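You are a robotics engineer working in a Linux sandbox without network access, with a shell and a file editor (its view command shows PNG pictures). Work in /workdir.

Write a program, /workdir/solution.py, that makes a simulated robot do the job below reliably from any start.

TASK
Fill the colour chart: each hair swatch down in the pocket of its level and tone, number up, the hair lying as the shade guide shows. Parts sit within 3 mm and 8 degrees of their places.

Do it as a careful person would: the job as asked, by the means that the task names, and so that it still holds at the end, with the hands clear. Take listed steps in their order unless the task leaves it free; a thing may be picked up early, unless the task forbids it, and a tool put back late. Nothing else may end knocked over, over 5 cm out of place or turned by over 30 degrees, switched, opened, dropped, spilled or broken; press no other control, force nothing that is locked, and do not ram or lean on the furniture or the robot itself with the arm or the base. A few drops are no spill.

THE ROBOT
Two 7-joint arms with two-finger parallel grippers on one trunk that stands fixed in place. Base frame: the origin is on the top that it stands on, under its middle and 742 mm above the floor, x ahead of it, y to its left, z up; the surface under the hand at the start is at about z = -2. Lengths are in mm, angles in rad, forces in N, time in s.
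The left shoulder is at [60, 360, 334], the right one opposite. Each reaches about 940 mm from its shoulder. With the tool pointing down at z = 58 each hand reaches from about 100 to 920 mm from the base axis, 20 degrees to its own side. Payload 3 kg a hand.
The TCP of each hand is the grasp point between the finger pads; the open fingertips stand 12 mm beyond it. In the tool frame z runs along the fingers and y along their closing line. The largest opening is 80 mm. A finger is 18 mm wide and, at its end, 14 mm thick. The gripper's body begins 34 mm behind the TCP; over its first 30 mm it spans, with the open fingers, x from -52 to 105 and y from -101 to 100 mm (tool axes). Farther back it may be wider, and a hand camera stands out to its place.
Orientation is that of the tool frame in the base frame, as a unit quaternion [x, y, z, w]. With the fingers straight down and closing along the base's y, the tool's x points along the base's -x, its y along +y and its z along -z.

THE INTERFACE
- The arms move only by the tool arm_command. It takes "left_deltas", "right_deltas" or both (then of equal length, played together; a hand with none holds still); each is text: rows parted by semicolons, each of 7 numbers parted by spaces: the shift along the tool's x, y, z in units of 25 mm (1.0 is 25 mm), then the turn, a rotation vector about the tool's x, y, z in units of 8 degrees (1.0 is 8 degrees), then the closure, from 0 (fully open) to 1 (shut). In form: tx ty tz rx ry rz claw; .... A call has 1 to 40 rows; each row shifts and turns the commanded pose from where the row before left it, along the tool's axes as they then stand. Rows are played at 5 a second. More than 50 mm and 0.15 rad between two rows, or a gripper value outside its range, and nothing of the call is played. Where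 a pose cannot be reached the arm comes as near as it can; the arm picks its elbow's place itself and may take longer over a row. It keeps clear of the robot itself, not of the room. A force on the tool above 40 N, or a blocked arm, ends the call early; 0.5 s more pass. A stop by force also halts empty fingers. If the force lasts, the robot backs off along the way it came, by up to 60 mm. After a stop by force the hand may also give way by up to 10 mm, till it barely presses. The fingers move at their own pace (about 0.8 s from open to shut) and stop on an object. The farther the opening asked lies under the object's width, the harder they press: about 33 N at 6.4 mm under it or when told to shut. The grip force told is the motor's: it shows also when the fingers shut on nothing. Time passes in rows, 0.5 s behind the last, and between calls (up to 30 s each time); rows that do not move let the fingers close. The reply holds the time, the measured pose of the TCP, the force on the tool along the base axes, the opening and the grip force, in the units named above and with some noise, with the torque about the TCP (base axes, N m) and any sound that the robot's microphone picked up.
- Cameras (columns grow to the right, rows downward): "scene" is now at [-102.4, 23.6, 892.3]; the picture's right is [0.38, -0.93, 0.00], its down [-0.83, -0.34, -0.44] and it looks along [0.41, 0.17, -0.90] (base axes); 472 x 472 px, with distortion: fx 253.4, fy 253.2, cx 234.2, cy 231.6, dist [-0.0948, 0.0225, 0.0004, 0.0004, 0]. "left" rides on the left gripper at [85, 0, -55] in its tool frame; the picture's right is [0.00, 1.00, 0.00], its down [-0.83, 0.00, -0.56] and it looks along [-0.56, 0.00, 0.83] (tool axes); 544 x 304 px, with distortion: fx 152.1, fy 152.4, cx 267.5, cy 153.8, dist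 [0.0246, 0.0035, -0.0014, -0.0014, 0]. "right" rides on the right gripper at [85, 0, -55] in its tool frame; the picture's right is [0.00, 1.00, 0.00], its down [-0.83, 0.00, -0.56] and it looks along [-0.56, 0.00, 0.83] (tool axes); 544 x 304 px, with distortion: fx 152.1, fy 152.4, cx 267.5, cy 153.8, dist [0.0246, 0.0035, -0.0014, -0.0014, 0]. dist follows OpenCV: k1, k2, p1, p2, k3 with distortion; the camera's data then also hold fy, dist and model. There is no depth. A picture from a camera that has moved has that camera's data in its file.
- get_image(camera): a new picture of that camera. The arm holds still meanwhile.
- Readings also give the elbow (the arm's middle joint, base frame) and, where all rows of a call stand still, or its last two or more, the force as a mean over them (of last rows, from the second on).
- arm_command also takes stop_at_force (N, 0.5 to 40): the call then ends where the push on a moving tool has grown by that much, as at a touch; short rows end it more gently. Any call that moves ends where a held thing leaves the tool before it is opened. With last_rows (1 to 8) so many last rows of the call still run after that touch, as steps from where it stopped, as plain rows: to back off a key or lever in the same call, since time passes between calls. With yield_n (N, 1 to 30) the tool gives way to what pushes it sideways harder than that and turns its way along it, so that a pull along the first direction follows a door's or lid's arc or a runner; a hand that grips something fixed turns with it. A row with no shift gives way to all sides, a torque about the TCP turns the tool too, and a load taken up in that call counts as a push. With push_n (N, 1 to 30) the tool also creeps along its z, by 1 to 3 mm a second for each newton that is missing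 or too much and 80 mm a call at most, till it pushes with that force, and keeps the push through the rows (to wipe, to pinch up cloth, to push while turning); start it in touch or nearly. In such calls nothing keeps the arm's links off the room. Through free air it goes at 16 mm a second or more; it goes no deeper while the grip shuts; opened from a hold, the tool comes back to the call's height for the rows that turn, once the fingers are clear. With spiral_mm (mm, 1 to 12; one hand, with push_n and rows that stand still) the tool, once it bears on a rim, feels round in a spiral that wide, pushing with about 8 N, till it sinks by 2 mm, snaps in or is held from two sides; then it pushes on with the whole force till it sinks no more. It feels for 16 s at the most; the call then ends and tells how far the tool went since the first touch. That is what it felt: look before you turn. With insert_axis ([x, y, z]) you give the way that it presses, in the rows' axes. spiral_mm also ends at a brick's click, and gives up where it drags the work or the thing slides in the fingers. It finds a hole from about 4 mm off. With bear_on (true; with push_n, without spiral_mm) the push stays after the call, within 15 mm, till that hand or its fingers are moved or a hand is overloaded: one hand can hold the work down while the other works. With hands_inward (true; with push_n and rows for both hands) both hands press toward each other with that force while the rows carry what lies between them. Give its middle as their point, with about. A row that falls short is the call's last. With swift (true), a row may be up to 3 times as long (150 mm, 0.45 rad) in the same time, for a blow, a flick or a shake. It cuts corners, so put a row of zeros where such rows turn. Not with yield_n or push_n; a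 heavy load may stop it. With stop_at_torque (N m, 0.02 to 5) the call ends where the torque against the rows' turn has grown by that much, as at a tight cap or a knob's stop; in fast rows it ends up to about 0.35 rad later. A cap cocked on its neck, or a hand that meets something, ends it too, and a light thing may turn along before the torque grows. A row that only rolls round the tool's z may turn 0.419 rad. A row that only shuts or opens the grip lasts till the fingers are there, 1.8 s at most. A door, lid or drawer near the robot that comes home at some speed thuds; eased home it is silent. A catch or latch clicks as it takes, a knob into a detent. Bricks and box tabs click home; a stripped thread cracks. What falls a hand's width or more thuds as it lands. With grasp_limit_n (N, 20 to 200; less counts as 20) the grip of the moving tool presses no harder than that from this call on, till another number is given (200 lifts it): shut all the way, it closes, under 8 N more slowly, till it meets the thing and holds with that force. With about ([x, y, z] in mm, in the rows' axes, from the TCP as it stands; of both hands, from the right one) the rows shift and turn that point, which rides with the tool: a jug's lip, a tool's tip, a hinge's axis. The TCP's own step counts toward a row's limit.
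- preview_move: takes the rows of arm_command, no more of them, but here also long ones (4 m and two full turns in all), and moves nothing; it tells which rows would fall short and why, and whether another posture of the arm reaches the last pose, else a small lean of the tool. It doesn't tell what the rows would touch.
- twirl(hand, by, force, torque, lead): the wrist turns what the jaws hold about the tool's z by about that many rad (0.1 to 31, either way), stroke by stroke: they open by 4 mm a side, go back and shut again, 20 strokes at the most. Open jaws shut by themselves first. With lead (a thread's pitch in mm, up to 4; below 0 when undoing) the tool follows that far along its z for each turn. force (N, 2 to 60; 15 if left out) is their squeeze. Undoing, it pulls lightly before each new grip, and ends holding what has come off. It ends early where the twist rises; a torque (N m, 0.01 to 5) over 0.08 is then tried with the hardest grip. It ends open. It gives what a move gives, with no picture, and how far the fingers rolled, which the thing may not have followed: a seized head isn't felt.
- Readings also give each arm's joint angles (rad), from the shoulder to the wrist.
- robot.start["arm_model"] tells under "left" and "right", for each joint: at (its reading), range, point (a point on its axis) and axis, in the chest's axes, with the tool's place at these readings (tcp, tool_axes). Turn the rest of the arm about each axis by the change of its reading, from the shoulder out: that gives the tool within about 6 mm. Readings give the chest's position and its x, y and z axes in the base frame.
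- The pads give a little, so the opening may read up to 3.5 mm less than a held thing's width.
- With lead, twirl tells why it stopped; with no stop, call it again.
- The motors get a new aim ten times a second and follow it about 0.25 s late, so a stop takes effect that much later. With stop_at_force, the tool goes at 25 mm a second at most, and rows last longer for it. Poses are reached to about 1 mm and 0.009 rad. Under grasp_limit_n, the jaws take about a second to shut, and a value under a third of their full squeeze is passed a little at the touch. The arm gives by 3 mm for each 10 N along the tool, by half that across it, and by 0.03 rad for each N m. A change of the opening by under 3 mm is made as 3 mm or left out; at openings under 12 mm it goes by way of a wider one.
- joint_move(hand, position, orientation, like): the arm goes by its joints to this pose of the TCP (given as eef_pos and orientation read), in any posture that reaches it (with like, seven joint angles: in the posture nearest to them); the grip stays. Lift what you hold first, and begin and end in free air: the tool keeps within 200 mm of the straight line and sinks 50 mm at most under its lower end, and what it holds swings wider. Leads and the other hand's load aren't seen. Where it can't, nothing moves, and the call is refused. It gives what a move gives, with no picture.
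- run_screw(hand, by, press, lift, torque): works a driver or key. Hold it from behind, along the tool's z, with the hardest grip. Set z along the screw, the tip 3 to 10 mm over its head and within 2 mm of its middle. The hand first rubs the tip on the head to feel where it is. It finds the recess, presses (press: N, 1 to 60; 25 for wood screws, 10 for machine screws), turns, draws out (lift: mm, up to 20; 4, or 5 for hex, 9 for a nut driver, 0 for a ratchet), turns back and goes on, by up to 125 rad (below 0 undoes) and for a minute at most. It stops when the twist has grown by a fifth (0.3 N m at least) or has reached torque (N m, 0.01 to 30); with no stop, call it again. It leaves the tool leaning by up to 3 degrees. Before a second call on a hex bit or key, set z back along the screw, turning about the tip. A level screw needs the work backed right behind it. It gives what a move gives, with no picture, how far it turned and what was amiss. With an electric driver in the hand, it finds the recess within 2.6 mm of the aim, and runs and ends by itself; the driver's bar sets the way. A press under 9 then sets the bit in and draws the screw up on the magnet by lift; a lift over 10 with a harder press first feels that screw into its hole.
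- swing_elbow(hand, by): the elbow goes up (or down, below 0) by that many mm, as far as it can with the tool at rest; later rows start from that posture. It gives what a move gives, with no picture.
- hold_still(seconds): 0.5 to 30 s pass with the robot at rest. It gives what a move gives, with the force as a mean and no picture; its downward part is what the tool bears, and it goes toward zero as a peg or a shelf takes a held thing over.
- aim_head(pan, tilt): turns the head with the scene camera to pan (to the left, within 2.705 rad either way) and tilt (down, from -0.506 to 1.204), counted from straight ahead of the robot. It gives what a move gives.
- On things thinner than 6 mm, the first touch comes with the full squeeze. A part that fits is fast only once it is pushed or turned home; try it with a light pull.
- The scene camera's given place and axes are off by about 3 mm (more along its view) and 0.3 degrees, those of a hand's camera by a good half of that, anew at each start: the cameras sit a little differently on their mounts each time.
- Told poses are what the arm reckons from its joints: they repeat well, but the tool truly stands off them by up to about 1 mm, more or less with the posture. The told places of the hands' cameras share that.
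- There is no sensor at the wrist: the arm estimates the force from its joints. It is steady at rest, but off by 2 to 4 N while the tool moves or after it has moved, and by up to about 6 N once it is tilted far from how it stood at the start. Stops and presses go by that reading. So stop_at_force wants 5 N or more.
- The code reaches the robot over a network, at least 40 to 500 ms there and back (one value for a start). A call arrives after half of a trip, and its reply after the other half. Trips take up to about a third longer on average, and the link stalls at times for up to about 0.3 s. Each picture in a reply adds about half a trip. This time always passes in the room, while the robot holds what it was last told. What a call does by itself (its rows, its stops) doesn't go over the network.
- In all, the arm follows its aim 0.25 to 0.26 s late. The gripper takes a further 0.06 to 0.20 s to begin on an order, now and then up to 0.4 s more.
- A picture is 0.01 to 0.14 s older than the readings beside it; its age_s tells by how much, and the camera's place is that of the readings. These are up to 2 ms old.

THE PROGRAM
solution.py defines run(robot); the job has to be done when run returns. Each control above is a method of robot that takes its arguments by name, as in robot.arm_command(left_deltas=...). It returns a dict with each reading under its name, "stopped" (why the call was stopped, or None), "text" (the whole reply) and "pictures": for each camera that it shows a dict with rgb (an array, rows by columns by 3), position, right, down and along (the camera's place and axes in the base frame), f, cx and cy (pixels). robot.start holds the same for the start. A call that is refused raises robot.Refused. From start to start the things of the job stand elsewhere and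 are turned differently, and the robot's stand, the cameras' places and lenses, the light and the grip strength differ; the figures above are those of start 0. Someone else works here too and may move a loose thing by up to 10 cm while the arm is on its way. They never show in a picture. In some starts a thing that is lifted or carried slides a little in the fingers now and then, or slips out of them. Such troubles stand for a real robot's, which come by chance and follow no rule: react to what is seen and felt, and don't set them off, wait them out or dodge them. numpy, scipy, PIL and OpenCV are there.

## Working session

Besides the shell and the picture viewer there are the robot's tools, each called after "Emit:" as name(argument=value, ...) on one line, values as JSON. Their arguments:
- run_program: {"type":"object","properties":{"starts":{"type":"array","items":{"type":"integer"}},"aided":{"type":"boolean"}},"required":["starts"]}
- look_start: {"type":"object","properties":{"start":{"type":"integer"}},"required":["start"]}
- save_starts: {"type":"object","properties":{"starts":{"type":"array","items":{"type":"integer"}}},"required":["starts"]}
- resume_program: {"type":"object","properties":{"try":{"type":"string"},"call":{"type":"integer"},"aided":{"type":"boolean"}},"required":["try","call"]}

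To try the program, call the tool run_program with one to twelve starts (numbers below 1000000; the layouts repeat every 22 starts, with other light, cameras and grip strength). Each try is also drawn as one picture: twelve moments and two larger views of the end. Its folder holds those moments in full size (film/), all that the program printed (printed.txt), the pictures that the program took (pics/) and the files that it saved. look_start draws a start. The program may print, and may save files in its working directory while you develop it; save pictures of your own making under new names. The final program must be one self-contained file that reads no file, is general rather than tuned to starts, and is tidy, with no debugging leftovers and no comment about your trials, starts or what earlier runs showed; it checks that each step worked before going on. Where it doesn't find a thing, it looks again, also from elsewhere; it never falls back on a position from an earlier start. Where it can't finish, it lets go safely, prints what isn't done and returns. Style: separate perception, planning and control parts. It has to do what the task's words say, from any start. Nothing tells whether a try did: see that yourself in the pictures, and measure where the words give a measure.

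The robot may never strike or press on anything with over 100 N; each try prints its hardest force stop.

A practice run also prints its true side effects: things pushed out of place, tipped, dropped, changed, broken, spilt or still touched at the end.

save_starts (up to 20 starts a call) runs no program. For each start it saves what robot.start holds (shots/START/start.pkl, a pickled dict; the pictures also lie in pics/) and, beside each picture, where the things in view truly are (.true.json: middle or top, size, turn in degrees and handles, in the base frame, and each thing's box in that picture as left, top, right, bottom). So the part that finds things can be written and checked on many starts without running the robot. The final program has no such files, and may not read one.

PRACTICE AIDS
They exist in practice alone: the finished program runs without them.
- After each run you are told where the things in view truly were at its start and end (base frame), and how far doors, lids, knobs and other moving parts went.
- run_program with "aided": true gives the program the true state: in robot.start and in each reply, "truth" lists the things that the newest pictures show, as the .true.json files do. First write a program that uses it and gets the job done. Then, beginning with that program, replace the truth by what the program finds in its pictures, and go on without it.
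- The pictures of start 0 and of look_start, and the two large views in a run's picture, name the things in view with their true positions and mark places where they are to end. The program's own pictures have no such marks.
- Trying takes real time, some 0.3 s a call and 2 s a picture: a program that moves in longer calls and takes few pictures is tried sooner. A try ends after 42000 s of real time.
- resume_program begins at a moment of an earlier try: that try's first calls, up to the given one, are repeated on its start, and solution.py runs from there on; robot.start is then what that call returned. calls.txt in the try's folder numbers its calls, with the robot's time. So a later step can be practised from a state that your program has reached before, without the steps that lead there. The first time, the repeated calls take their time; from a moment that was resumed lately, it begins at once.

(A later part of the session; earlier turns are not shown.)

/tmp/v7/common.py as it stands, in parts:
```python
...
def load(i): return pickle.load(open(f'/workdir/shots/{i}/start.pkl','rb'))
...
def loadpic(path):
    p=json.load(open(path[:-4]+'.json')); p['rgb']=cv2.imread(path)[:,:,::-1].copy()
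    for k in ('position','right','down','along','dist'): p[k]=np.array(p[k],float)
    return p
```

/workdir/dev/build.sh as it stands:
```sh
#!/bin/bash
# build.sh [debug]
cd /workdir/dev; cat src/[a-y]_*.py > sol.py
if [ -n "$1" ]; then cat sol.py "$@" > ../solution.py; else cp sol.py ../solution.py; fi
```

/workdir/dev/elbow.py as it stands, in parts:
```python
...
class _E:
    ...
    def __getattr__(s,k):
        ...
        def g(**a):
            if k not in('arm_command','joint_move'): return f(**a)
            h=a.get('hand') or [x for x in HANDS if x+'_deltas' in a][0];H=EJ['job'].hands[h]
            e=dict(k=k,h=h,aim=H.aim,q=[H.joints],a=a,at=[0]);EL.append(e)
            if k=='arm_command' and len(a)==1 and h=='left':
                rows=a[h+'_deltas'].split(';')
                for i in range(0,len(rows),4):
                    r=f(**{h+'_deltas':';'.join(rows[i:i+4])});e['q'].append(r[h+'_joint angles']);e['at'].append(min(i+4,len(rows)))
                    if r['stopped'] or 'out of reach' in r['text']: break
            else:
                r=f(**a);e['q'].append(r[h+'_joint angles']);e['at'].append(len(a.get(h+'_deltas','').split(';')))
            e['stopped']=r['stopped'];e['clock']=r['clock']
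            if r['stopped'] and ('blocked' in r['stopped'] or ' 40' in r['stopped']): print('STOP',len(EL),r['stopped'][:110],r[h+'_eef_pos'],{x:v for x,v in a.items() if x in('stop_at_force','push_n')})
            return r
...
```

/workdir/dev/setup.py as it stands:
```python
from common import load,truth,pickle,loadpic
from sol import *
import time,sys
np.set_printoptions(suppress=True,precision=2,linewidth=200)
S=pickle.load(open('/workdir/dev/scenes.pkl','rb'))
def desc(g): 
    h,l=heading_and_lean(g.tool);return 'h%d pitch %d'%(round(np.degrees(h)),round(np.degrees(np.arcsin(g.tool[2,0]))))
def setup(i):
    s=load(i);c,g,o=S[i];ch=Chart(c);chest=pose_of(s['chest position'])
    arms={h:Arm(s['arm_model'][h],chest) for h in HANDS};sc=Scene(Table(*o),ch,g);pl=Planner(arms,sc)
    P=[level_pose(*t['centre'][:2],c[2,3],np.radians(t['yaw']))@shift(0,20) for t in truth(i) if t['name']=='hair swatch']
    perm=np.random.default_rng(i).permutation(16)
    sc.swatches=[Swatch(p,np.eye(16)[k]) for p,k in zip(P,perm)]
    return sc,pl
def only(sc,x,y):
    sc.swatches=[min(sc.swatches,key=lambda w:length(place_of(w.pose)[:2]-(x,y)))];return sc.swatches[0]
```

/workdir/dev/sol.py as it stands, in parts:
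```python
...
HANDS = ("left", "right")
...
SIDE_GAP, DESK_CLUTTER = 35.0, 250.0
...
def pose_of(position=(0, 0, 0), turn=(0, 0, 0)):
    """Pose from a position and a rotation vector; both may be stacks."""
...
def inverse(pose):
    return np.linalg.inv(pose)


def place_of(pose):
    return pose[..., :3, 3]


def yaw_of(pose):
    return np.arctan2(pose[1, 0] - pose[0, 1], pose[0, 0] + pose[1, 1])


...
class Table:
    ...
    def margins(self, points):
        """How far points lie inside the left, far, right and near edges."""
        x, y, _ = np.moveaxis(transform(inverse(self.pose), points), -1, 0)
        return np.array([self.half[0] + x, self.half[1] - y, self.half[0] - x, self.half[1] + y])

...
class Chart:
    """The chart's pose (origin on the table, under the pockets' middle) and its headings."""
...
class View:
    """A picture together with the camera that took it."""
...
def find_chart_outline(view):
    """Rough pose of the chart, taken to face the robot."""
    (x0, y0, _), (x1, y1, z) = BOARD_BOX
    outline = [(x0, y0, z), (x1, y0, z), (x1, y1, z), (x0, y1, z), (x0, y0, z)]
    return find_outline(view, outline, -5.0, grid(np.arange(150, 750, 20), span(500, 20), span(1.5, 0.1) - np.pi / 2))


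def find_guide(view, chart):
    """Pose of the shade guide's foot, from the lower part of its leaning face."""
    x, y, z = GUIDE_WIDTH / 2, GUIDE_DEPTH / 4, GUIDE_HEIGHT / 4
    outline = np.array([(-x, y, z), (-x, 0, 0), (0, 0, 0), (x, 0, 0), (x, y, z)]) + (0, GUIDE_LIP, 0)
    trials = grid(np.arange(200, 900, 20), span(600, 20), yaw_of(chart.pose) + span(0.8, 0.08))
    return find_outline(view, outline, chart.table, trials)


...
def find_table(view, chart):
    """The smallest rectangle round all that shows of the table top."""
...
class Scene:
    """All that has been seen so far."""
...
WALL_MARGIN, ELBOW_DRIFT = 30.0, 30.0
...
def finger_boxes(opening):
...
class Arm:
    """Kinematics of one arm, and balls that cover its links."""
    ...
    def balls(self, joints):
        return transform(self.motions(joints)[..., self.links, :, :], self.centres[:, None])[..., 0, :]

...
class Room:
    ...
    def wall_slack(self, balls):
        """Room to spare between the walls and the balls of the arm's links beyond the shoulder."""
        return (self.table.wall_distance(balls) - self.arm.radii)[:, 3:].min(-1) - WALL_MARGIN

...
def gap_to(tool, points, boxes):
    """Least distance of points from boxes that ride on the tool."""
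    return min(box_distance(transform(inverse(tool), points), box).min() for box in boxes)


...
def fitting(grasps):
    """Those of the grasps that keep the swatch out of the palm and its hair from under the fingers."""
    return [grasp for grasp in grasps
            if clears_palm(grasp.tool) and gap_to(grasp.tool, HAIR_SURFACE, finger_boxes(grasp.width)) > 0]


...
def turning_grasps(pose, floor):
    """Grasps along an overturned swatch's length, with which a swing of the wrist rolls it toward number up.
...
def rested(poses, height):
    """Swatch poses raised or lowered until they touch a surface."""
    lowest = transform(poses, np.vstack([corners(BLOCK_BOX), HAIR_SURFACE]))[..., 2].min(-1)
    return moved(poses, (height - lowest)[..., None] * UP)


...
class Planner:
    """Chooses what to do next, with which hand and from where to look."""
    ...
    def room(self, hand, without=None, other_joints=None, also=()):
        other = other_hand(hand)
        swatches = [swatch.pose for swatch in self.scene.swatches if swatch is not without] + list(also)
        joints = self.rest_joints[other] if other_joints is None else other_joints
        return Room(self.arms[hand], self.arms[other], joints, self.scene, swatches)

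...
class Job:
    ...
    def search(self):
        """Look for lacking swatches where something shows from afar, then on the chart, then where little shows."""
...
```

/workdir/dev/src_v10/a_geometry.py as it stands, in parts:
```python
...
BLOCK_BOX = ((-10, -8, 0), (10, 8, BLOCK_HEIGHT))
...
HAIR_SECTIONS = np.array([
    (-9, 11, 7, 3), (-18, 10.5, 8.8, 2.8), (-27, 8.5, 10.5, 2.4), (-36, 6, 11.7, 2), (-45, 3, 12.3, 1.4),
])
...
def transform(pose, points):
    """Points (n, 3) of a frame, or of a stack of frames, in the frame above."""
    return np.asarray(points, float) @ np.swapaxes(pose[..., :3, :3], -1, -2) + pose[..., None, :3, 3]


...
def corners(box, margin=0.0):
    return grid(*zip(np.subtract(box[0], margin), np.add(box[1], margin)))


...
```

```bash
cd /workdir/dev; export OMP_NUM_THREADS=1 OPENBLAS_NUM_THREADS=1; cat > w5.py <<'E'
from setup import *
import glob,re
F={}
for f in sorted(glob.glob('../shots/*/pics/000_scene.png')+glob.glob('../runs/*/pics/000_scene.png')):
    n=int(re.search(r'(?:shots/|start)(\d+)/',f).group(1));F.setdefault(n,f)
for L in eval(sys.argv[1]):
    for n in sorted(F):
        if n%22!=L: continue
        v=View(loadpic(F[n]));p=find_chart_outline(v)
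        if p is None: print(L,n,'none');continue
        ch=Chart(p);T=find_table(v,ch);g=find_guide(v,ch)
        arms={h:Arm(load(L)['arm_model'][h],pose_of(load(L)['chest position'])) for h in HANDS};pl=Planner(arms,Scene(T,ch,g));a=arms['left']
        print(L,n,'sw %.0f'%(T.margins(a.shoulder[None])[0,0]+SIDE_GAP),'yaw %.1f'%np.degrees(yaw_of(T.pose)),'half',T.half.round(),'z %.0f'%p[2,3],'chart-left %.0f'%T.margins(place_of(p)[None])[0,0],'chart-right %.0f'%T.margins(place_of(p)[None])[2,0],'dyaw %.1f'%np.degrees(yaw_of(inverse(T.pose)@p)),'rest %.0f'%(pl.room('left').wall_slack(a.balls(pl.rest_joints['left'][None]))[0]+WALL_MARGIN),flush=True)
E
(python w5.py '(6,13)' > ../tmp/wa.txt 2>&1 &  python w5.py '(20,21,3)' > ../tmp/wb.txt 2>&1; wait); cat ../tmp/wa.txt ../tmp/wb.txt
```

```text
6 6 sw 185 yaw -75.5 half [651. 441.] z -5 chart-left 671 chart-right 632 dyaw -0.2 rest 45
6 1018 sw 189 yaw -74.8 half [665. 445.] z -5 chart-left 680 chart-right 649 dyaw -0.5 rest 48
6 1040 sw 197 yaw -75.4 half [656. 443.] z -5 chart-left 676 chart-right 637 dyaw -0.1 rest 58
6 2206 sw 178 yaw -74.9 half [660. 443.] z -5 chart-left 675 chart-right 644 dyaw -0.5 rest 38
6 2316 sw 190 yaw -75.3 half [659. 445.] z -5 chart-left 676 chart-right 641 dyaw -0.1 rest 51
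6 2426 sw 190 yaw -75.2 half [659. 444.] z -5 chart-left 676 chart-right 641 dyaw -0.4 rest 50
6 2536 sw 181 yaw -75.1 half [654. 439.] z -5 chart-left 669 chart-right 638 dyaw -0.3 rest 41
6 2558 sw 184 yaw -75.6 half [654. 441.] z -5 chart-left 673 chart-right 636 dyaw -0.4 rest 45
13 13 sw 195 yaw -76.9 half [651. 440.] z -5 chart-left 670 chart-right 633 dyaw -0.2 rest 60
13 35 sw 211 yaw -77.0 half [658. 445.] z -5 chart-left 681 chart-right 634 dyaw 0.0 rest 76
13 1003 sw 193 yaw -76.8 half [655. 441.] z -5 chart-left 673 chart-right 638 dyaw -0.2 rest 57
13 1025 sw 196 yaw -76.9 half [662. 447.] z -5 chart-left 677 chart-right 647 dyaw -0.2 rest 61
13 1047 sw 189 yaw -76.4 half [655. 440.] z -5 chart-left 673 chart-right 637 dyaw -0.7 rest 53
13 2213 sw 192 yaw -77.1 half [653. 442.] z -5 chart-left 671 chart-right 636 dyaw -0.1 rest 57
13 2323 sw 197 yaw -76.5 half [662. 444.] z -5 chart-left 678 chart-right 646 dyaw -0.3 rest 60
13 2433 sw 196 yaw -77.2 half [659. 445.] z -5 chart-left 676 chart-right 642 dyaw -0.2 rest 62
13 2543 sw 190 yaw -76.3 half [653. 440.] z -5 chart-left 671 chart-right 635 dyaw -0.7 rest 53
13 2565 sw 189 yaw -76.4 half [663. 447.] z -5 chart-left 677 chart-right 649 dyaw -0.6 rest 53
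20 20 sw 255 yaw -79.8 half [662. 444.] z -5 chart-left 684 chart-right 641 dyaw 0.1 rest 128
20 42 sw 255 yaw -80.1 half [658. 441.] z -5 chart-left 680 chart-right 636 dyaw -0.2 rest 128
20 1010 sw 233 yaw -80.4 half [656. 443.] z -5 chart-left 670 chart-right 642 dyaw 0.1 rest 107
20 1032 sw 239 yaw -79.7 half [657. 443.] z -5 chart-left 671 chart-right 642 dyaw 0.0 rest 112
20 1054 sw 247 yaw -79.9 half [654. 440.] z -5 chart-left 673 chart-right 636 dyaw -0.0 rest 120
20 2220 sw 239 yaw -79.8 half [651. 440.] z -5 chart-left 669 chart-right 634 dyaw -0.0 rest 112
20 2330 sw 192 yaw -80.1 half [658. 443.] z -5 chart-left 675 chart-right 641 dyaw 0.1 rest 65
20 2440 sw 239 yaw -80.0 half [660. 445.] z -5 chart-left 675 chart-right 644 dyaw -0.2 rest 112
20 2550 sw 245 yaw -79.8 half [653. 441.] z -5 chart-left 672 chart-right 633 dyaw 0.2 rest 118
20 2572 sw 206 yaw -80.3 half [660. 446.] z -5 chart-left 680 chart-right 639 dyaw 0.1 rest 80
21 21 sw 239 yaw -77.9 half [655. 438.] z -5 chart-left 669 chart-right 641 dyaw -0.4 rest 106
21 43 sw 256 yaw -78.7 half [655. 443.] z -5 chart-left 673 chart-right 637 dyaw 0.1 rest 126
21 1011 sw 256 yaw -78.4 half [648. 439.] z -5 chart-left 668 chart-right 629 dyaw -0.0 rest 125
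21 1033 sw 251 yaw -78.5 half [655. 441.] z -5 chart-left 671 chart-right 639 dyaw 0.1 rest 120
21 1055 sw 258 yaw -79.0 half [656. 441.] z -5 chart-left 676 chart-right 637 dyaw -0.1 rest 129
21 2221 sw 247 yaw -78.7 half [650. 436.] z -5 chart-left 667 chart-right 633 dyaw -0.1 rest 116
21 2331 sw 254 yaw -78.9 half [653. 440.] z -5 chart-left 670 chart-right 635 dyaw -0.1 rest 125
21 2441 sw 250 yaw -79.2 half [651. 440.] z -5 chart-left 668 chart-right 634 dyaw 0.1 rest 121
21 2551 sw 251 yaw -78.9 half [650. 439.] z -5 chart-left 669 chart-right 631 dyaw 0.1 rest 121
21 2573 sw 242 yaw -79.0 half [652. 440.] z -5 chart-left 666 chart-right 639 dyaw 0.2 rest 113
3 3 sw 277 yaw -82.9 half [656. 443.] z -5 chart-left 671 chart-right 640 dyaw -0.3 rest 158
3 25 sw 273 yaw -83.0 half [650. 437.] z -5 chart-left 667 chart-right 633 dyaw -0.2 rest 154
3 1015 sw 275 yaw -83.4 half [654. 441.] z -5 chart-left 671 chart-right 637 dyaw 0.2 rest 158
3 1037 sw 278 yaw -82.9 half [658. 443.] z -5 chart-left 672 chart-right 644 dyaw -0.2 rest 159
3 1059 sw 280 yaw -83.2 half [653. 438.] z -5 chart-left 670 chart-right 635 dyaw 0.2 rest 162
3 2203 sw 286 yaw -83.1 half [655. 441.] z -5 chart-left 673 chart-right 637 dyaw 0.0 rest 168
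3 2313 sw 280 yaw -83.1 half [656. 443.] z -5 chart-left 673 chart-right 640 dyaw -0.1 rest 162
3 2423 sw 287 yaw -83.1 half [654. 444.] z -5 chart-left 673 chart-right 635 dyaw -0.2 rest 169
3 2533 sw 280 yaw -83.2 half [659. 443.] z -5 chart-left 675 chart-right 643 dyaw 0.0 rest 162
3 2555 sw 290 yaw -83.3 half [658. 444.] z -5 chart-left 678 chart-right 638 dyaw 0.1 rest 172
```

```bash
cd /workdir/dev; export OMP_NUM_THREADS=1 OPENBLAS_NUM_THREADS=1; cat > w6.py <<'E'
from setup import *
y=np.linspace(-45,-9,37);Sx=[np.interp(y,HAIR_SECTIONS[::-1,0],HAIR_SECTIONS[::-1,k]) for k in (1,2,3)]
H=np.vstack([np.column_stack([Sx[1]*np.cos(a),y,Sx[0]+Sx[2]*np.sin(a)]) for a in np.arange(24)*np.pi/12])
for nm,turn in (('upside',pose_of(turn=(0,np.pi,0))@pose_of(turn=(np.radians(-21),0,0))),('upside2',pose_of(turn=(0,np.pi,0))@pose_of(turn=(np.radians(21),0,0))),('side',pose_of(turn=(0,np.pi/2,0)))):
    P=rested(turn[None],0)[0];Hw=transform(P,H);print(nm,'hair z',Hw[:,2].min().round(1),Hw[:,2].max().round(1),'block',transform(P,corners(BLOCK_BOX))[:,2].round(1))
    for g in fitting(turning_grasps(P,0)):
        T=P@g.tool;print('  p%.0f turn %.0f'%(np.degrees(np.arcsin(T[2,0])),np.degrees(g.turn)),[round(float(gap_to(g.tool,H,finger_boxes(o))),1) for o in np.linspace(g.opening,g.width,5)])
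E
python w6.py; grep -n "^def levelled" -A12 src/a_geometry.py; grep -n "^TILTED\|^LEANING\|OVERTURNED =" src/*.py; grep -n "def level(" -A3 src/b_perception.py
```

```text
upside hair z 0.0 9.7 block [17.5  0.7 23.2  6.4 17.5  0.7 23.2  6.4]
  p-27 turn 71 [4.6, 4.1, 3.5, 2.8, 2.2]
  p44 turn -71 [4.2, 3.6, 2.9, 2.3, 1.7]
  p-14 turn 58 [5.0, 4.4, 3.8, 3.1, 2.5]
  p28 turn -55 [4.5, 4.0, 3.4, 2.8, 2.1]
  p-27 turn 71 [4.6, 4.1, 3.5, 2.8, 2.2]
  p44 turn -71 [4.2, 3.6, 2.9, 2.3, 1.7]
  p-14 turn 58 [5.0, 4.4, 3.8, 3.1, 2.5]
  p28 turn -55 [4.5, 4.0, 3.4, 2.8, 2.1]
upside2 hair z 9.8 34.3 block [22.5  5.7 16.8  0.  22.5  5.7 16.8  0. ]
side hair z 0.0 24.6 block [22.3 22.3 22.3 22.3  2.3  2.3  2.3  2.3]
  p-27 turn 71 [9.0, 7.5, 6.0, 4.5, 3.0]
  p-14 turn 58 [9.0, 7.5, 6.0, 4.5, 3.0]
  p0 turn 44 [9.0, 7.5, 6.0, 4.5, 3.0]
  p44 turn -71 [9.0, 7.5, 6.0, 4.5, 3.0]
  p12 turn -39 [9.0, 7.5, 6.0, 4.5, 3.0]
  p28 turn -55 [9.0, 7.5, 6.0, 4.5, 3.0]
174:def levelled(pose):
175-    """Pose of a level swatch that has its block and its length where this one has them."""
176-    along = pose[:2, 1] if abs(pose[2, 1]) < 0.85 else pose[:2, 0]
177-    return level_pose(*block_middle(pose) - BLOCK_MIDDLE, np.arctan2(-along[0], along[1]))
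178-
179-
180-@dataclass
181-class Table:
182-    """The table top's middle and half sizes. Walls stand behind it and to its left."""
183-
184-    pose: np.ndarray
185-    half: np.ndarray
186-
src/b_perception.py:23:TILTED, LEANING, OVERTURNED = 0.1, 0.3, 0.8
605:    def level(self):
606-        return self.shade is not None and tilt_of(self.pose) < TILTED
607-
608-    def __str__(self):
```

```bash
cd /workdir/dev; sed -i "s/' 40' in r\['stopped'\]/'its limit' in r['stopped']/; s/r\['stopped'\]\[:110\]/r['stopped'][11:80]/; s/('stop_at_force','push_n')})/('stop_at_force','push_n','spiral_mm','grasp_limit_n')})/" elbow.py; grep -n STOP elbow.py; rm -rf src_v11; cp -r src src_v11; ./build.sh elbow.py
```

```text
25:            if r['stopped'] and ('blocked' in r['stopped'] or 'its limit' in r['stopped']): print('STOP',len(EL),r['stopped'][11:80],r[h+'_eef_pos'],{x:v for x,v in a.items() if x in('stop_at_force','push_n','spiral_mm','grasp_limit_n')})
```

Emit:
run_program(starts=[2206,2565,2330,2572], aided=true)

```text
start 2206: the program ran to its end; ended at 1282 s after 685 calls; force stops 0; side effects: none; picture: runs/060_start2206/film.png
truly, at the start (base frame, mm): hair swatch middle [498.0, -284.0, 8.0], turned -120.0 degrees; hair swatch middle [407.0, -300.0, 8.0], turned 176.0 degrees; hair swatch middle [301.0, 141.0, 8.0], turned -119.0 degrees; hair swatch middle [492.0, -514.0, 8.0], turned 102.0 degrees; hair swatch middle [179.0, 266.0, 8.0], turned 134.0 degrees; hair swatch middle [471.0, -375.0, 8.0], turned -63.0 degrees; hair swatch middle [460.0, -436.0, 8.0], turned 126.0 degrees; hair swatch middle [371.0, 325.0, 8.0], turned -27.0 degrees; hair swatch middle [111.0, -26.0, 8.0], turned -166.0 degrees; hair swatch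 middle [238.0, 107.0, 8.0], turned 28.0 degrees; hair swatch middle [518.0, 33.0, 8.0], turned -152.0 degrees; hair swatch middle [228.0, 201.0, 8.0], turned 176.0 degrees; hair swatch middle [574.0, -244.0, 8.0], turned -179.0 degrees; hair swatch middle [376.0, 166.0, 8.0], turned -148.0 degrees; hair swatch middle [216.0, -329.0, 8.0], turned 65.0 degrees; hair swatch middle [226.0, 347.0, 8.0], turned -153.0 degrees
truly, at the end (base frame, mm): hair swatch middle [466.0, -3.0, 18.0], turned -76.0 degrees; hair swatch middle [477.0, -48.0, 18.0], turned -75.0 degrees; hair swatch middle [489.0, -92.0, 18.0], turned -75.0 degrees; hair swatch middle [500.0, -137.0, 18.0], turned -75.0 degrees; hair swatch middle [398.0, -20.0, 18.0], turned -76.0 degrees; hair swatch middle [411.0, -65.0, 18.0], turned -75.0 degrees; hair swatch middle [422.0, -110.0, 18.0], turned -76.0 degrees; hair swatch middle [434.0, -155.0, 18.0], turned -75.0 degrees; hair swatch middle [332.0, -38.0, 18.0], turned -74.0 degrees; hair swatch middle [344.0, -82.0, 18.0], turned -75.0 degrees; hair swatch middle [355.0, -128.0, 18.0], turned -75.0 degrees; hair swatch middle [367.0, -172.0, 18.0], turned -75.0 degrees; hair swatch middle [265.0, -55.0, 18.0], turned -75.0 degrees; hair swatch middle [277.0, -100.0, 18.0], turned -76.0 degrees; hair swatch middle [288.0, -145.0, 18.0], turned -75.0 degrees; hair swatch middle [300.0, -189.0, 18.0], turned -76.0 degrees
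Setback: the swatch has slipped out.
All swatches are in their pockets.
left postures 546 wall min 27 under 20: 0 under 35: 26 any tall min 27
right postures 280 wall min 91 under 20: 0 under 35: 0 any tall min 65

start 2565: the program ran to its end; ended at 881 s after 597 calls; force stops 0; side effects: none; picture: runs/060_start2565/film.png
truly, at the start (base frame, mm): hair swatch middle [200.0, -316.0, 6.0], turned -119.0 degrees; hair swatch middle [611.0, -324.0, 6.0], turned -122.0 degrees; hair swatch middle [212.0, 129.0, 6.0], turned 44.0 degrees; hair swatch middle [353.0, -358.0, 6.0], turned 167.0 degrees; hair swatch middle [136.0, 110.0, 6.0], turned -76.0 degrees; hair swatch middle [167.0, -205.0, 6.0], turned -146.0 degrees; hair swatch middle [323.0, -285.0, 6.0], turned -132.0 degrees; hair swatch middle [50.0, 209.0, 6.0], turned -73.0 degrees; hair swatch middle [259.0, 68.0, 6.0], turned -79.0 degrees; hair swatch middle [144.0, -118.0, 6.0], turned -56.0 degrees; hair swatch middle [473.0, -289.0, 6.0], turned -162.0 degrees; hair swatch middle [188.0, 224.0, 6.0], turned 90.0 degrees; hair swatch middle [465.0, -410.0, 6.0], turned -55.0 degrees; hair swatch middle [366.0, 184.0, 6.0], turned -87.0 degrees; hair swatch middle [404.0, -273.0, 6.0], turned -146.0 degrees; hair swatch middle [394.0, 302.0, 6.0], turned 43.0 degrees
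truly, at the end (base frame, mm): hair swatch middle [463.0, -8.0, 16.0], turned -77.0 degrees; hair swatch middle [473.0, -53.0, 16.0], turned -77.0 degrees; hair swatch middle [483.0, -97.0, 16.0], turned -77.0 degrees; hair swatch middle [494.0, -142.0, 16.0], turned -78.0 degrees; hair swatch middle [396.0, -23.0, 16.0], turned -78.0 degrees; hair swatch middle [406.0, -68.0, 16.0], turned -77.0 degrees; hair swatch middle [416.0, -113.0, 16.0], turned -77.0 degrees; hair swatch middle [426.0, -157.0, 16.0], turned -77.0 degrees; hair swatch middle [329.0, -39.0, 16.0], turned -78.0 degrees; hair swatch middle [338.0, -83.0, 16.0], turned -77.0 degrees; hair swatch middle [349.0, -128.0, 16.0], turned -77.0 degrees; hair swatch middle [359.0, -173.0, 16.0], turned -77.0 degrees; hair swatch middle [261.0, -53.0, 16.0], turned -78.0 degrees; hair swatch middle [271.0, -99.0, 16.0], turned -77.0 degrees; hair swatch middle [282.0, -144.0, 16.0], turned -77.0 degrees; hair swatch middle [291.0, -188.0, 16.0], turned -78.0 degrees
Setback: the swatch has slipped out.
Setback: the swatch has slipped out.
All swatches are in their pockets.
left postures 308 wall min 36 under 20: 0 under 35: 0 any tall min 36
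right postures 394 wall min 166 under 20: 0 under 35: 0 any tall min 42

start 2330: the program ran to its end; ended at 952 s after 583 calls; force stops 1, the hardest at 40 N; side effects: none; picture: runs/060_start2330/film.png
truly, at the start (base frame, mm): hair swatch middle [543.0, -55.0, 8.0], turned -143.0 degrees; hair swatch middle [469.0, -275.0, 8.0], turned 66.0 degrees; hair swatch middle [120.0, 206.0, 8.0], turned -71.0 degrees; hair swatch middle [215.0, -272.0, 8.0], turned 110.0 degrees; hair swatch middle [274.0, 102.0, 8.0], turned -20.0 degrees; hair swatch middle [407.0, -417.0, 8.0], turned 83.0 degrees; hair swatch middle [547.0, -501.0, 8.0], turned 163.0 degrees; hair swatch middle [436.0, 164.0, 8.0], turned -175.0 degrees; hair swatch middle [267.0, 279.0, 8.0], turned 78.0 degrees; hair swatch middle [201.0, 205.0, 8.0], turned 127.0 degrees; hair swatch middle [420.0, -342.0, 8.0], turned 97.0 degrees; hair swatch middle [150.0, 31.0, 8.0], turned -63.0 degrees; hair swatch middle [366.0, -484.0, 8.0], turned -81.0 degrees; hair swatch middle [416.0, 288.0, 8.0], turned 118.0 degrees; hair swatch middle [564.0, -262.0, 8.0], turned 107.0 degrees; hair swatch middle [488.0, 96.0, 8.0], turned 81.0 degrees
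truly, at the end (base frame, mm): hair swatch middle [472.0, -21.0, 18.0], turned -80.0 degrees; hair swatch middle [480.0, -67.0, 18.0], turned -80.0 degrees; hair swatch middle [487.0, -112.0, 18.0], turned -81.0 degrees; hair swatch middle [496.0, -157.0, 18.0], turned -79.0 degrees; hair swatch middle [403.0, -34.0, 18.0], turned -80.0 degrees; hair swatch middle [412.0, -79.0, 18.0], turned -80.0 degrees; hair swatch middle [419.0, -125.0, 18.0], turned -80.0 degrees; hair swatch middle [427.0, -170.0, 18.0], turned -80.0 degrees; hair swatch middle [336.0, -45.0, 18.0], turned -80.0 degrees; hair swatch middle [344.0, -91.0, 18.0], turned -80.0 degrees; hair swatch middle [352.0, -137.0, 18.0], turned -80.0 degrees; hair swatch middle [360.0, -182.0, 18.0], turned -80.0 degrees; hair swatch middle [268.0, -58.0, 18.0], turned -80.0 degrees; hair swatch middle [276.0, -103.0, 18.0], turned -80.0 degrees; hair swatch middle [283.0, -148.0, 18.0], turned -80.0 degrees; hair swatch middle [291.0, -194.0, 18.0], turned -80.0 degrees
STOP 196 row 2 (right hand): the force on the tool passed its limit at 40 N (t [354.6, -41.9, 27.7] {'push_n': 8.0, 'spiral_mm': 4}
Setback: swatch 10.1 has slipped.
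All swatches are in their pockets.
left postures 387 wall min 36 under 20: 0 under 35: 0 any tall min 36
right postures 306 wall min 161 under 20: 0 under 35: 0 any tall min 95

start 2572: the program ran to its end; ended at 875 s after 552 calls; force stops 1, the hardest at 40 N; side effects: none; picture: runs/060_start2572/film.png
truly, at the start (base frame, mm): hair swatch middle [543.0, -55.0, 8.0], turned -143.0 degrees; hair swatch middle [469.0, -275.0, 8.0], turned 66.0 degrees; hair swatch middle [119.0, 206.0, 8.0], turned -71.0 degrees; hair swatch middle [215.0, -272.0, 8.0], turned 110.0 degrees; hair swatch middle [274.0, 102.0, 8.0], turned -20.0 degrees; hair swatch middle [407.0, -417.0, 8.0], turned 83.0 degrees; hair swatch middle [547.0, -501.0, 8.0], turned 163.0 degrees; hair swatch middle [435.0, 164.0, 8.0], turned -175.0 degrees; hair swatch middle [267.0, 279.0, 8.0], turned 78.0 degrees; hair swatch middle [201.0, 205.0, 8.0], turned 127.0 degrees; hair swatch middle [420.0, -342.0, 8.0], turned 97.0 degrees; hair swatch middle [150.0, 31.0, 8.0], turned -63.0 degrees; hair swatch middle [366.0, -484.0, 8.0], turned -81.0 degrees; hair swatch middle [416.0, 288.0, 8.0], turned 118.0 degrees; hair swatch middle [564.0, -262.0, 8.0], turned 107.0 degrees; hair swatch middle [488.0, 97.0, 8.0], turned 81.0 degrees
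truly, at the end (base frame, mm): hair swatch middle [471.0, -22.0, 18.0], turned -80.0 degrees; hair swatch middle [480.0, -67.0, 18.0], turned -79.0 degrees; hair swatch middle [488.0, -113.0, 18.0], turned -80.0 degrees; hair swatch middle [495.0, -158.0, 18.0], turned -80.0 degrees; hair swatch middle [403.0, -34.0, 18.0], turned -80.0 degrees; hair swatch middle [411.0, -78.0, 18.0], turned -80.0 degrees; hair swatch middle [420.0, -123.0, 18.0], turned -81.0 degrees; hair swatch middle [427.0, -169.0, 18.0], turned -81.0 degrees; hair swatch middle [336.0, -46.0, 18.0], turned -80.0 degrees; hair swatch middle [344.0, -91.0, 18.0], turned -80.0 degrees; hair swatch middle [351.0, -137.0, 18.0], turned -79.0 degrees; hair swatch middle [359.0, -182.0, 18.0], turned -80.0 degrees; hair swatch middle [268.0, -58.0, 18.0], turned -79.0 degrees; hair swatch middle [275.0, -103.0, 18.0], turned -80.0 degrees; hair swatch middle [284.0, -148.0, 18.0], turned -80.0 degrees; hair swatch middle [291.0, -193.0, 18.0], turned -80.0 degrees
STOP 115 row 4 (right hand): the force on the tool passed its limit at 40 N (t [286.3, -52.8, 31.0] {'stop_at_force': 12.0}
All swatches are in their pockets.
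left postures 222 wall min 32 under 20: 0 under 35: 3 any tall min 32
right postures 458 wall min 150 under 20: 0 under 35: 0 any tall min 82
```

```bash
cd /workdir/dev; diff -r src src_v11 && echo same; ./build.sh; python lint.py; md5sum ../solution.py; wc -l ../solution.py; grep -n "truth\|elbow.py\|DEBUG" ../solution.py | head
```

```text
same
unused def run
long lines 0 of 2335
b14b7053317dc5382057f60ae4fcc634  ../solution.py
2335 ../solution.py
```

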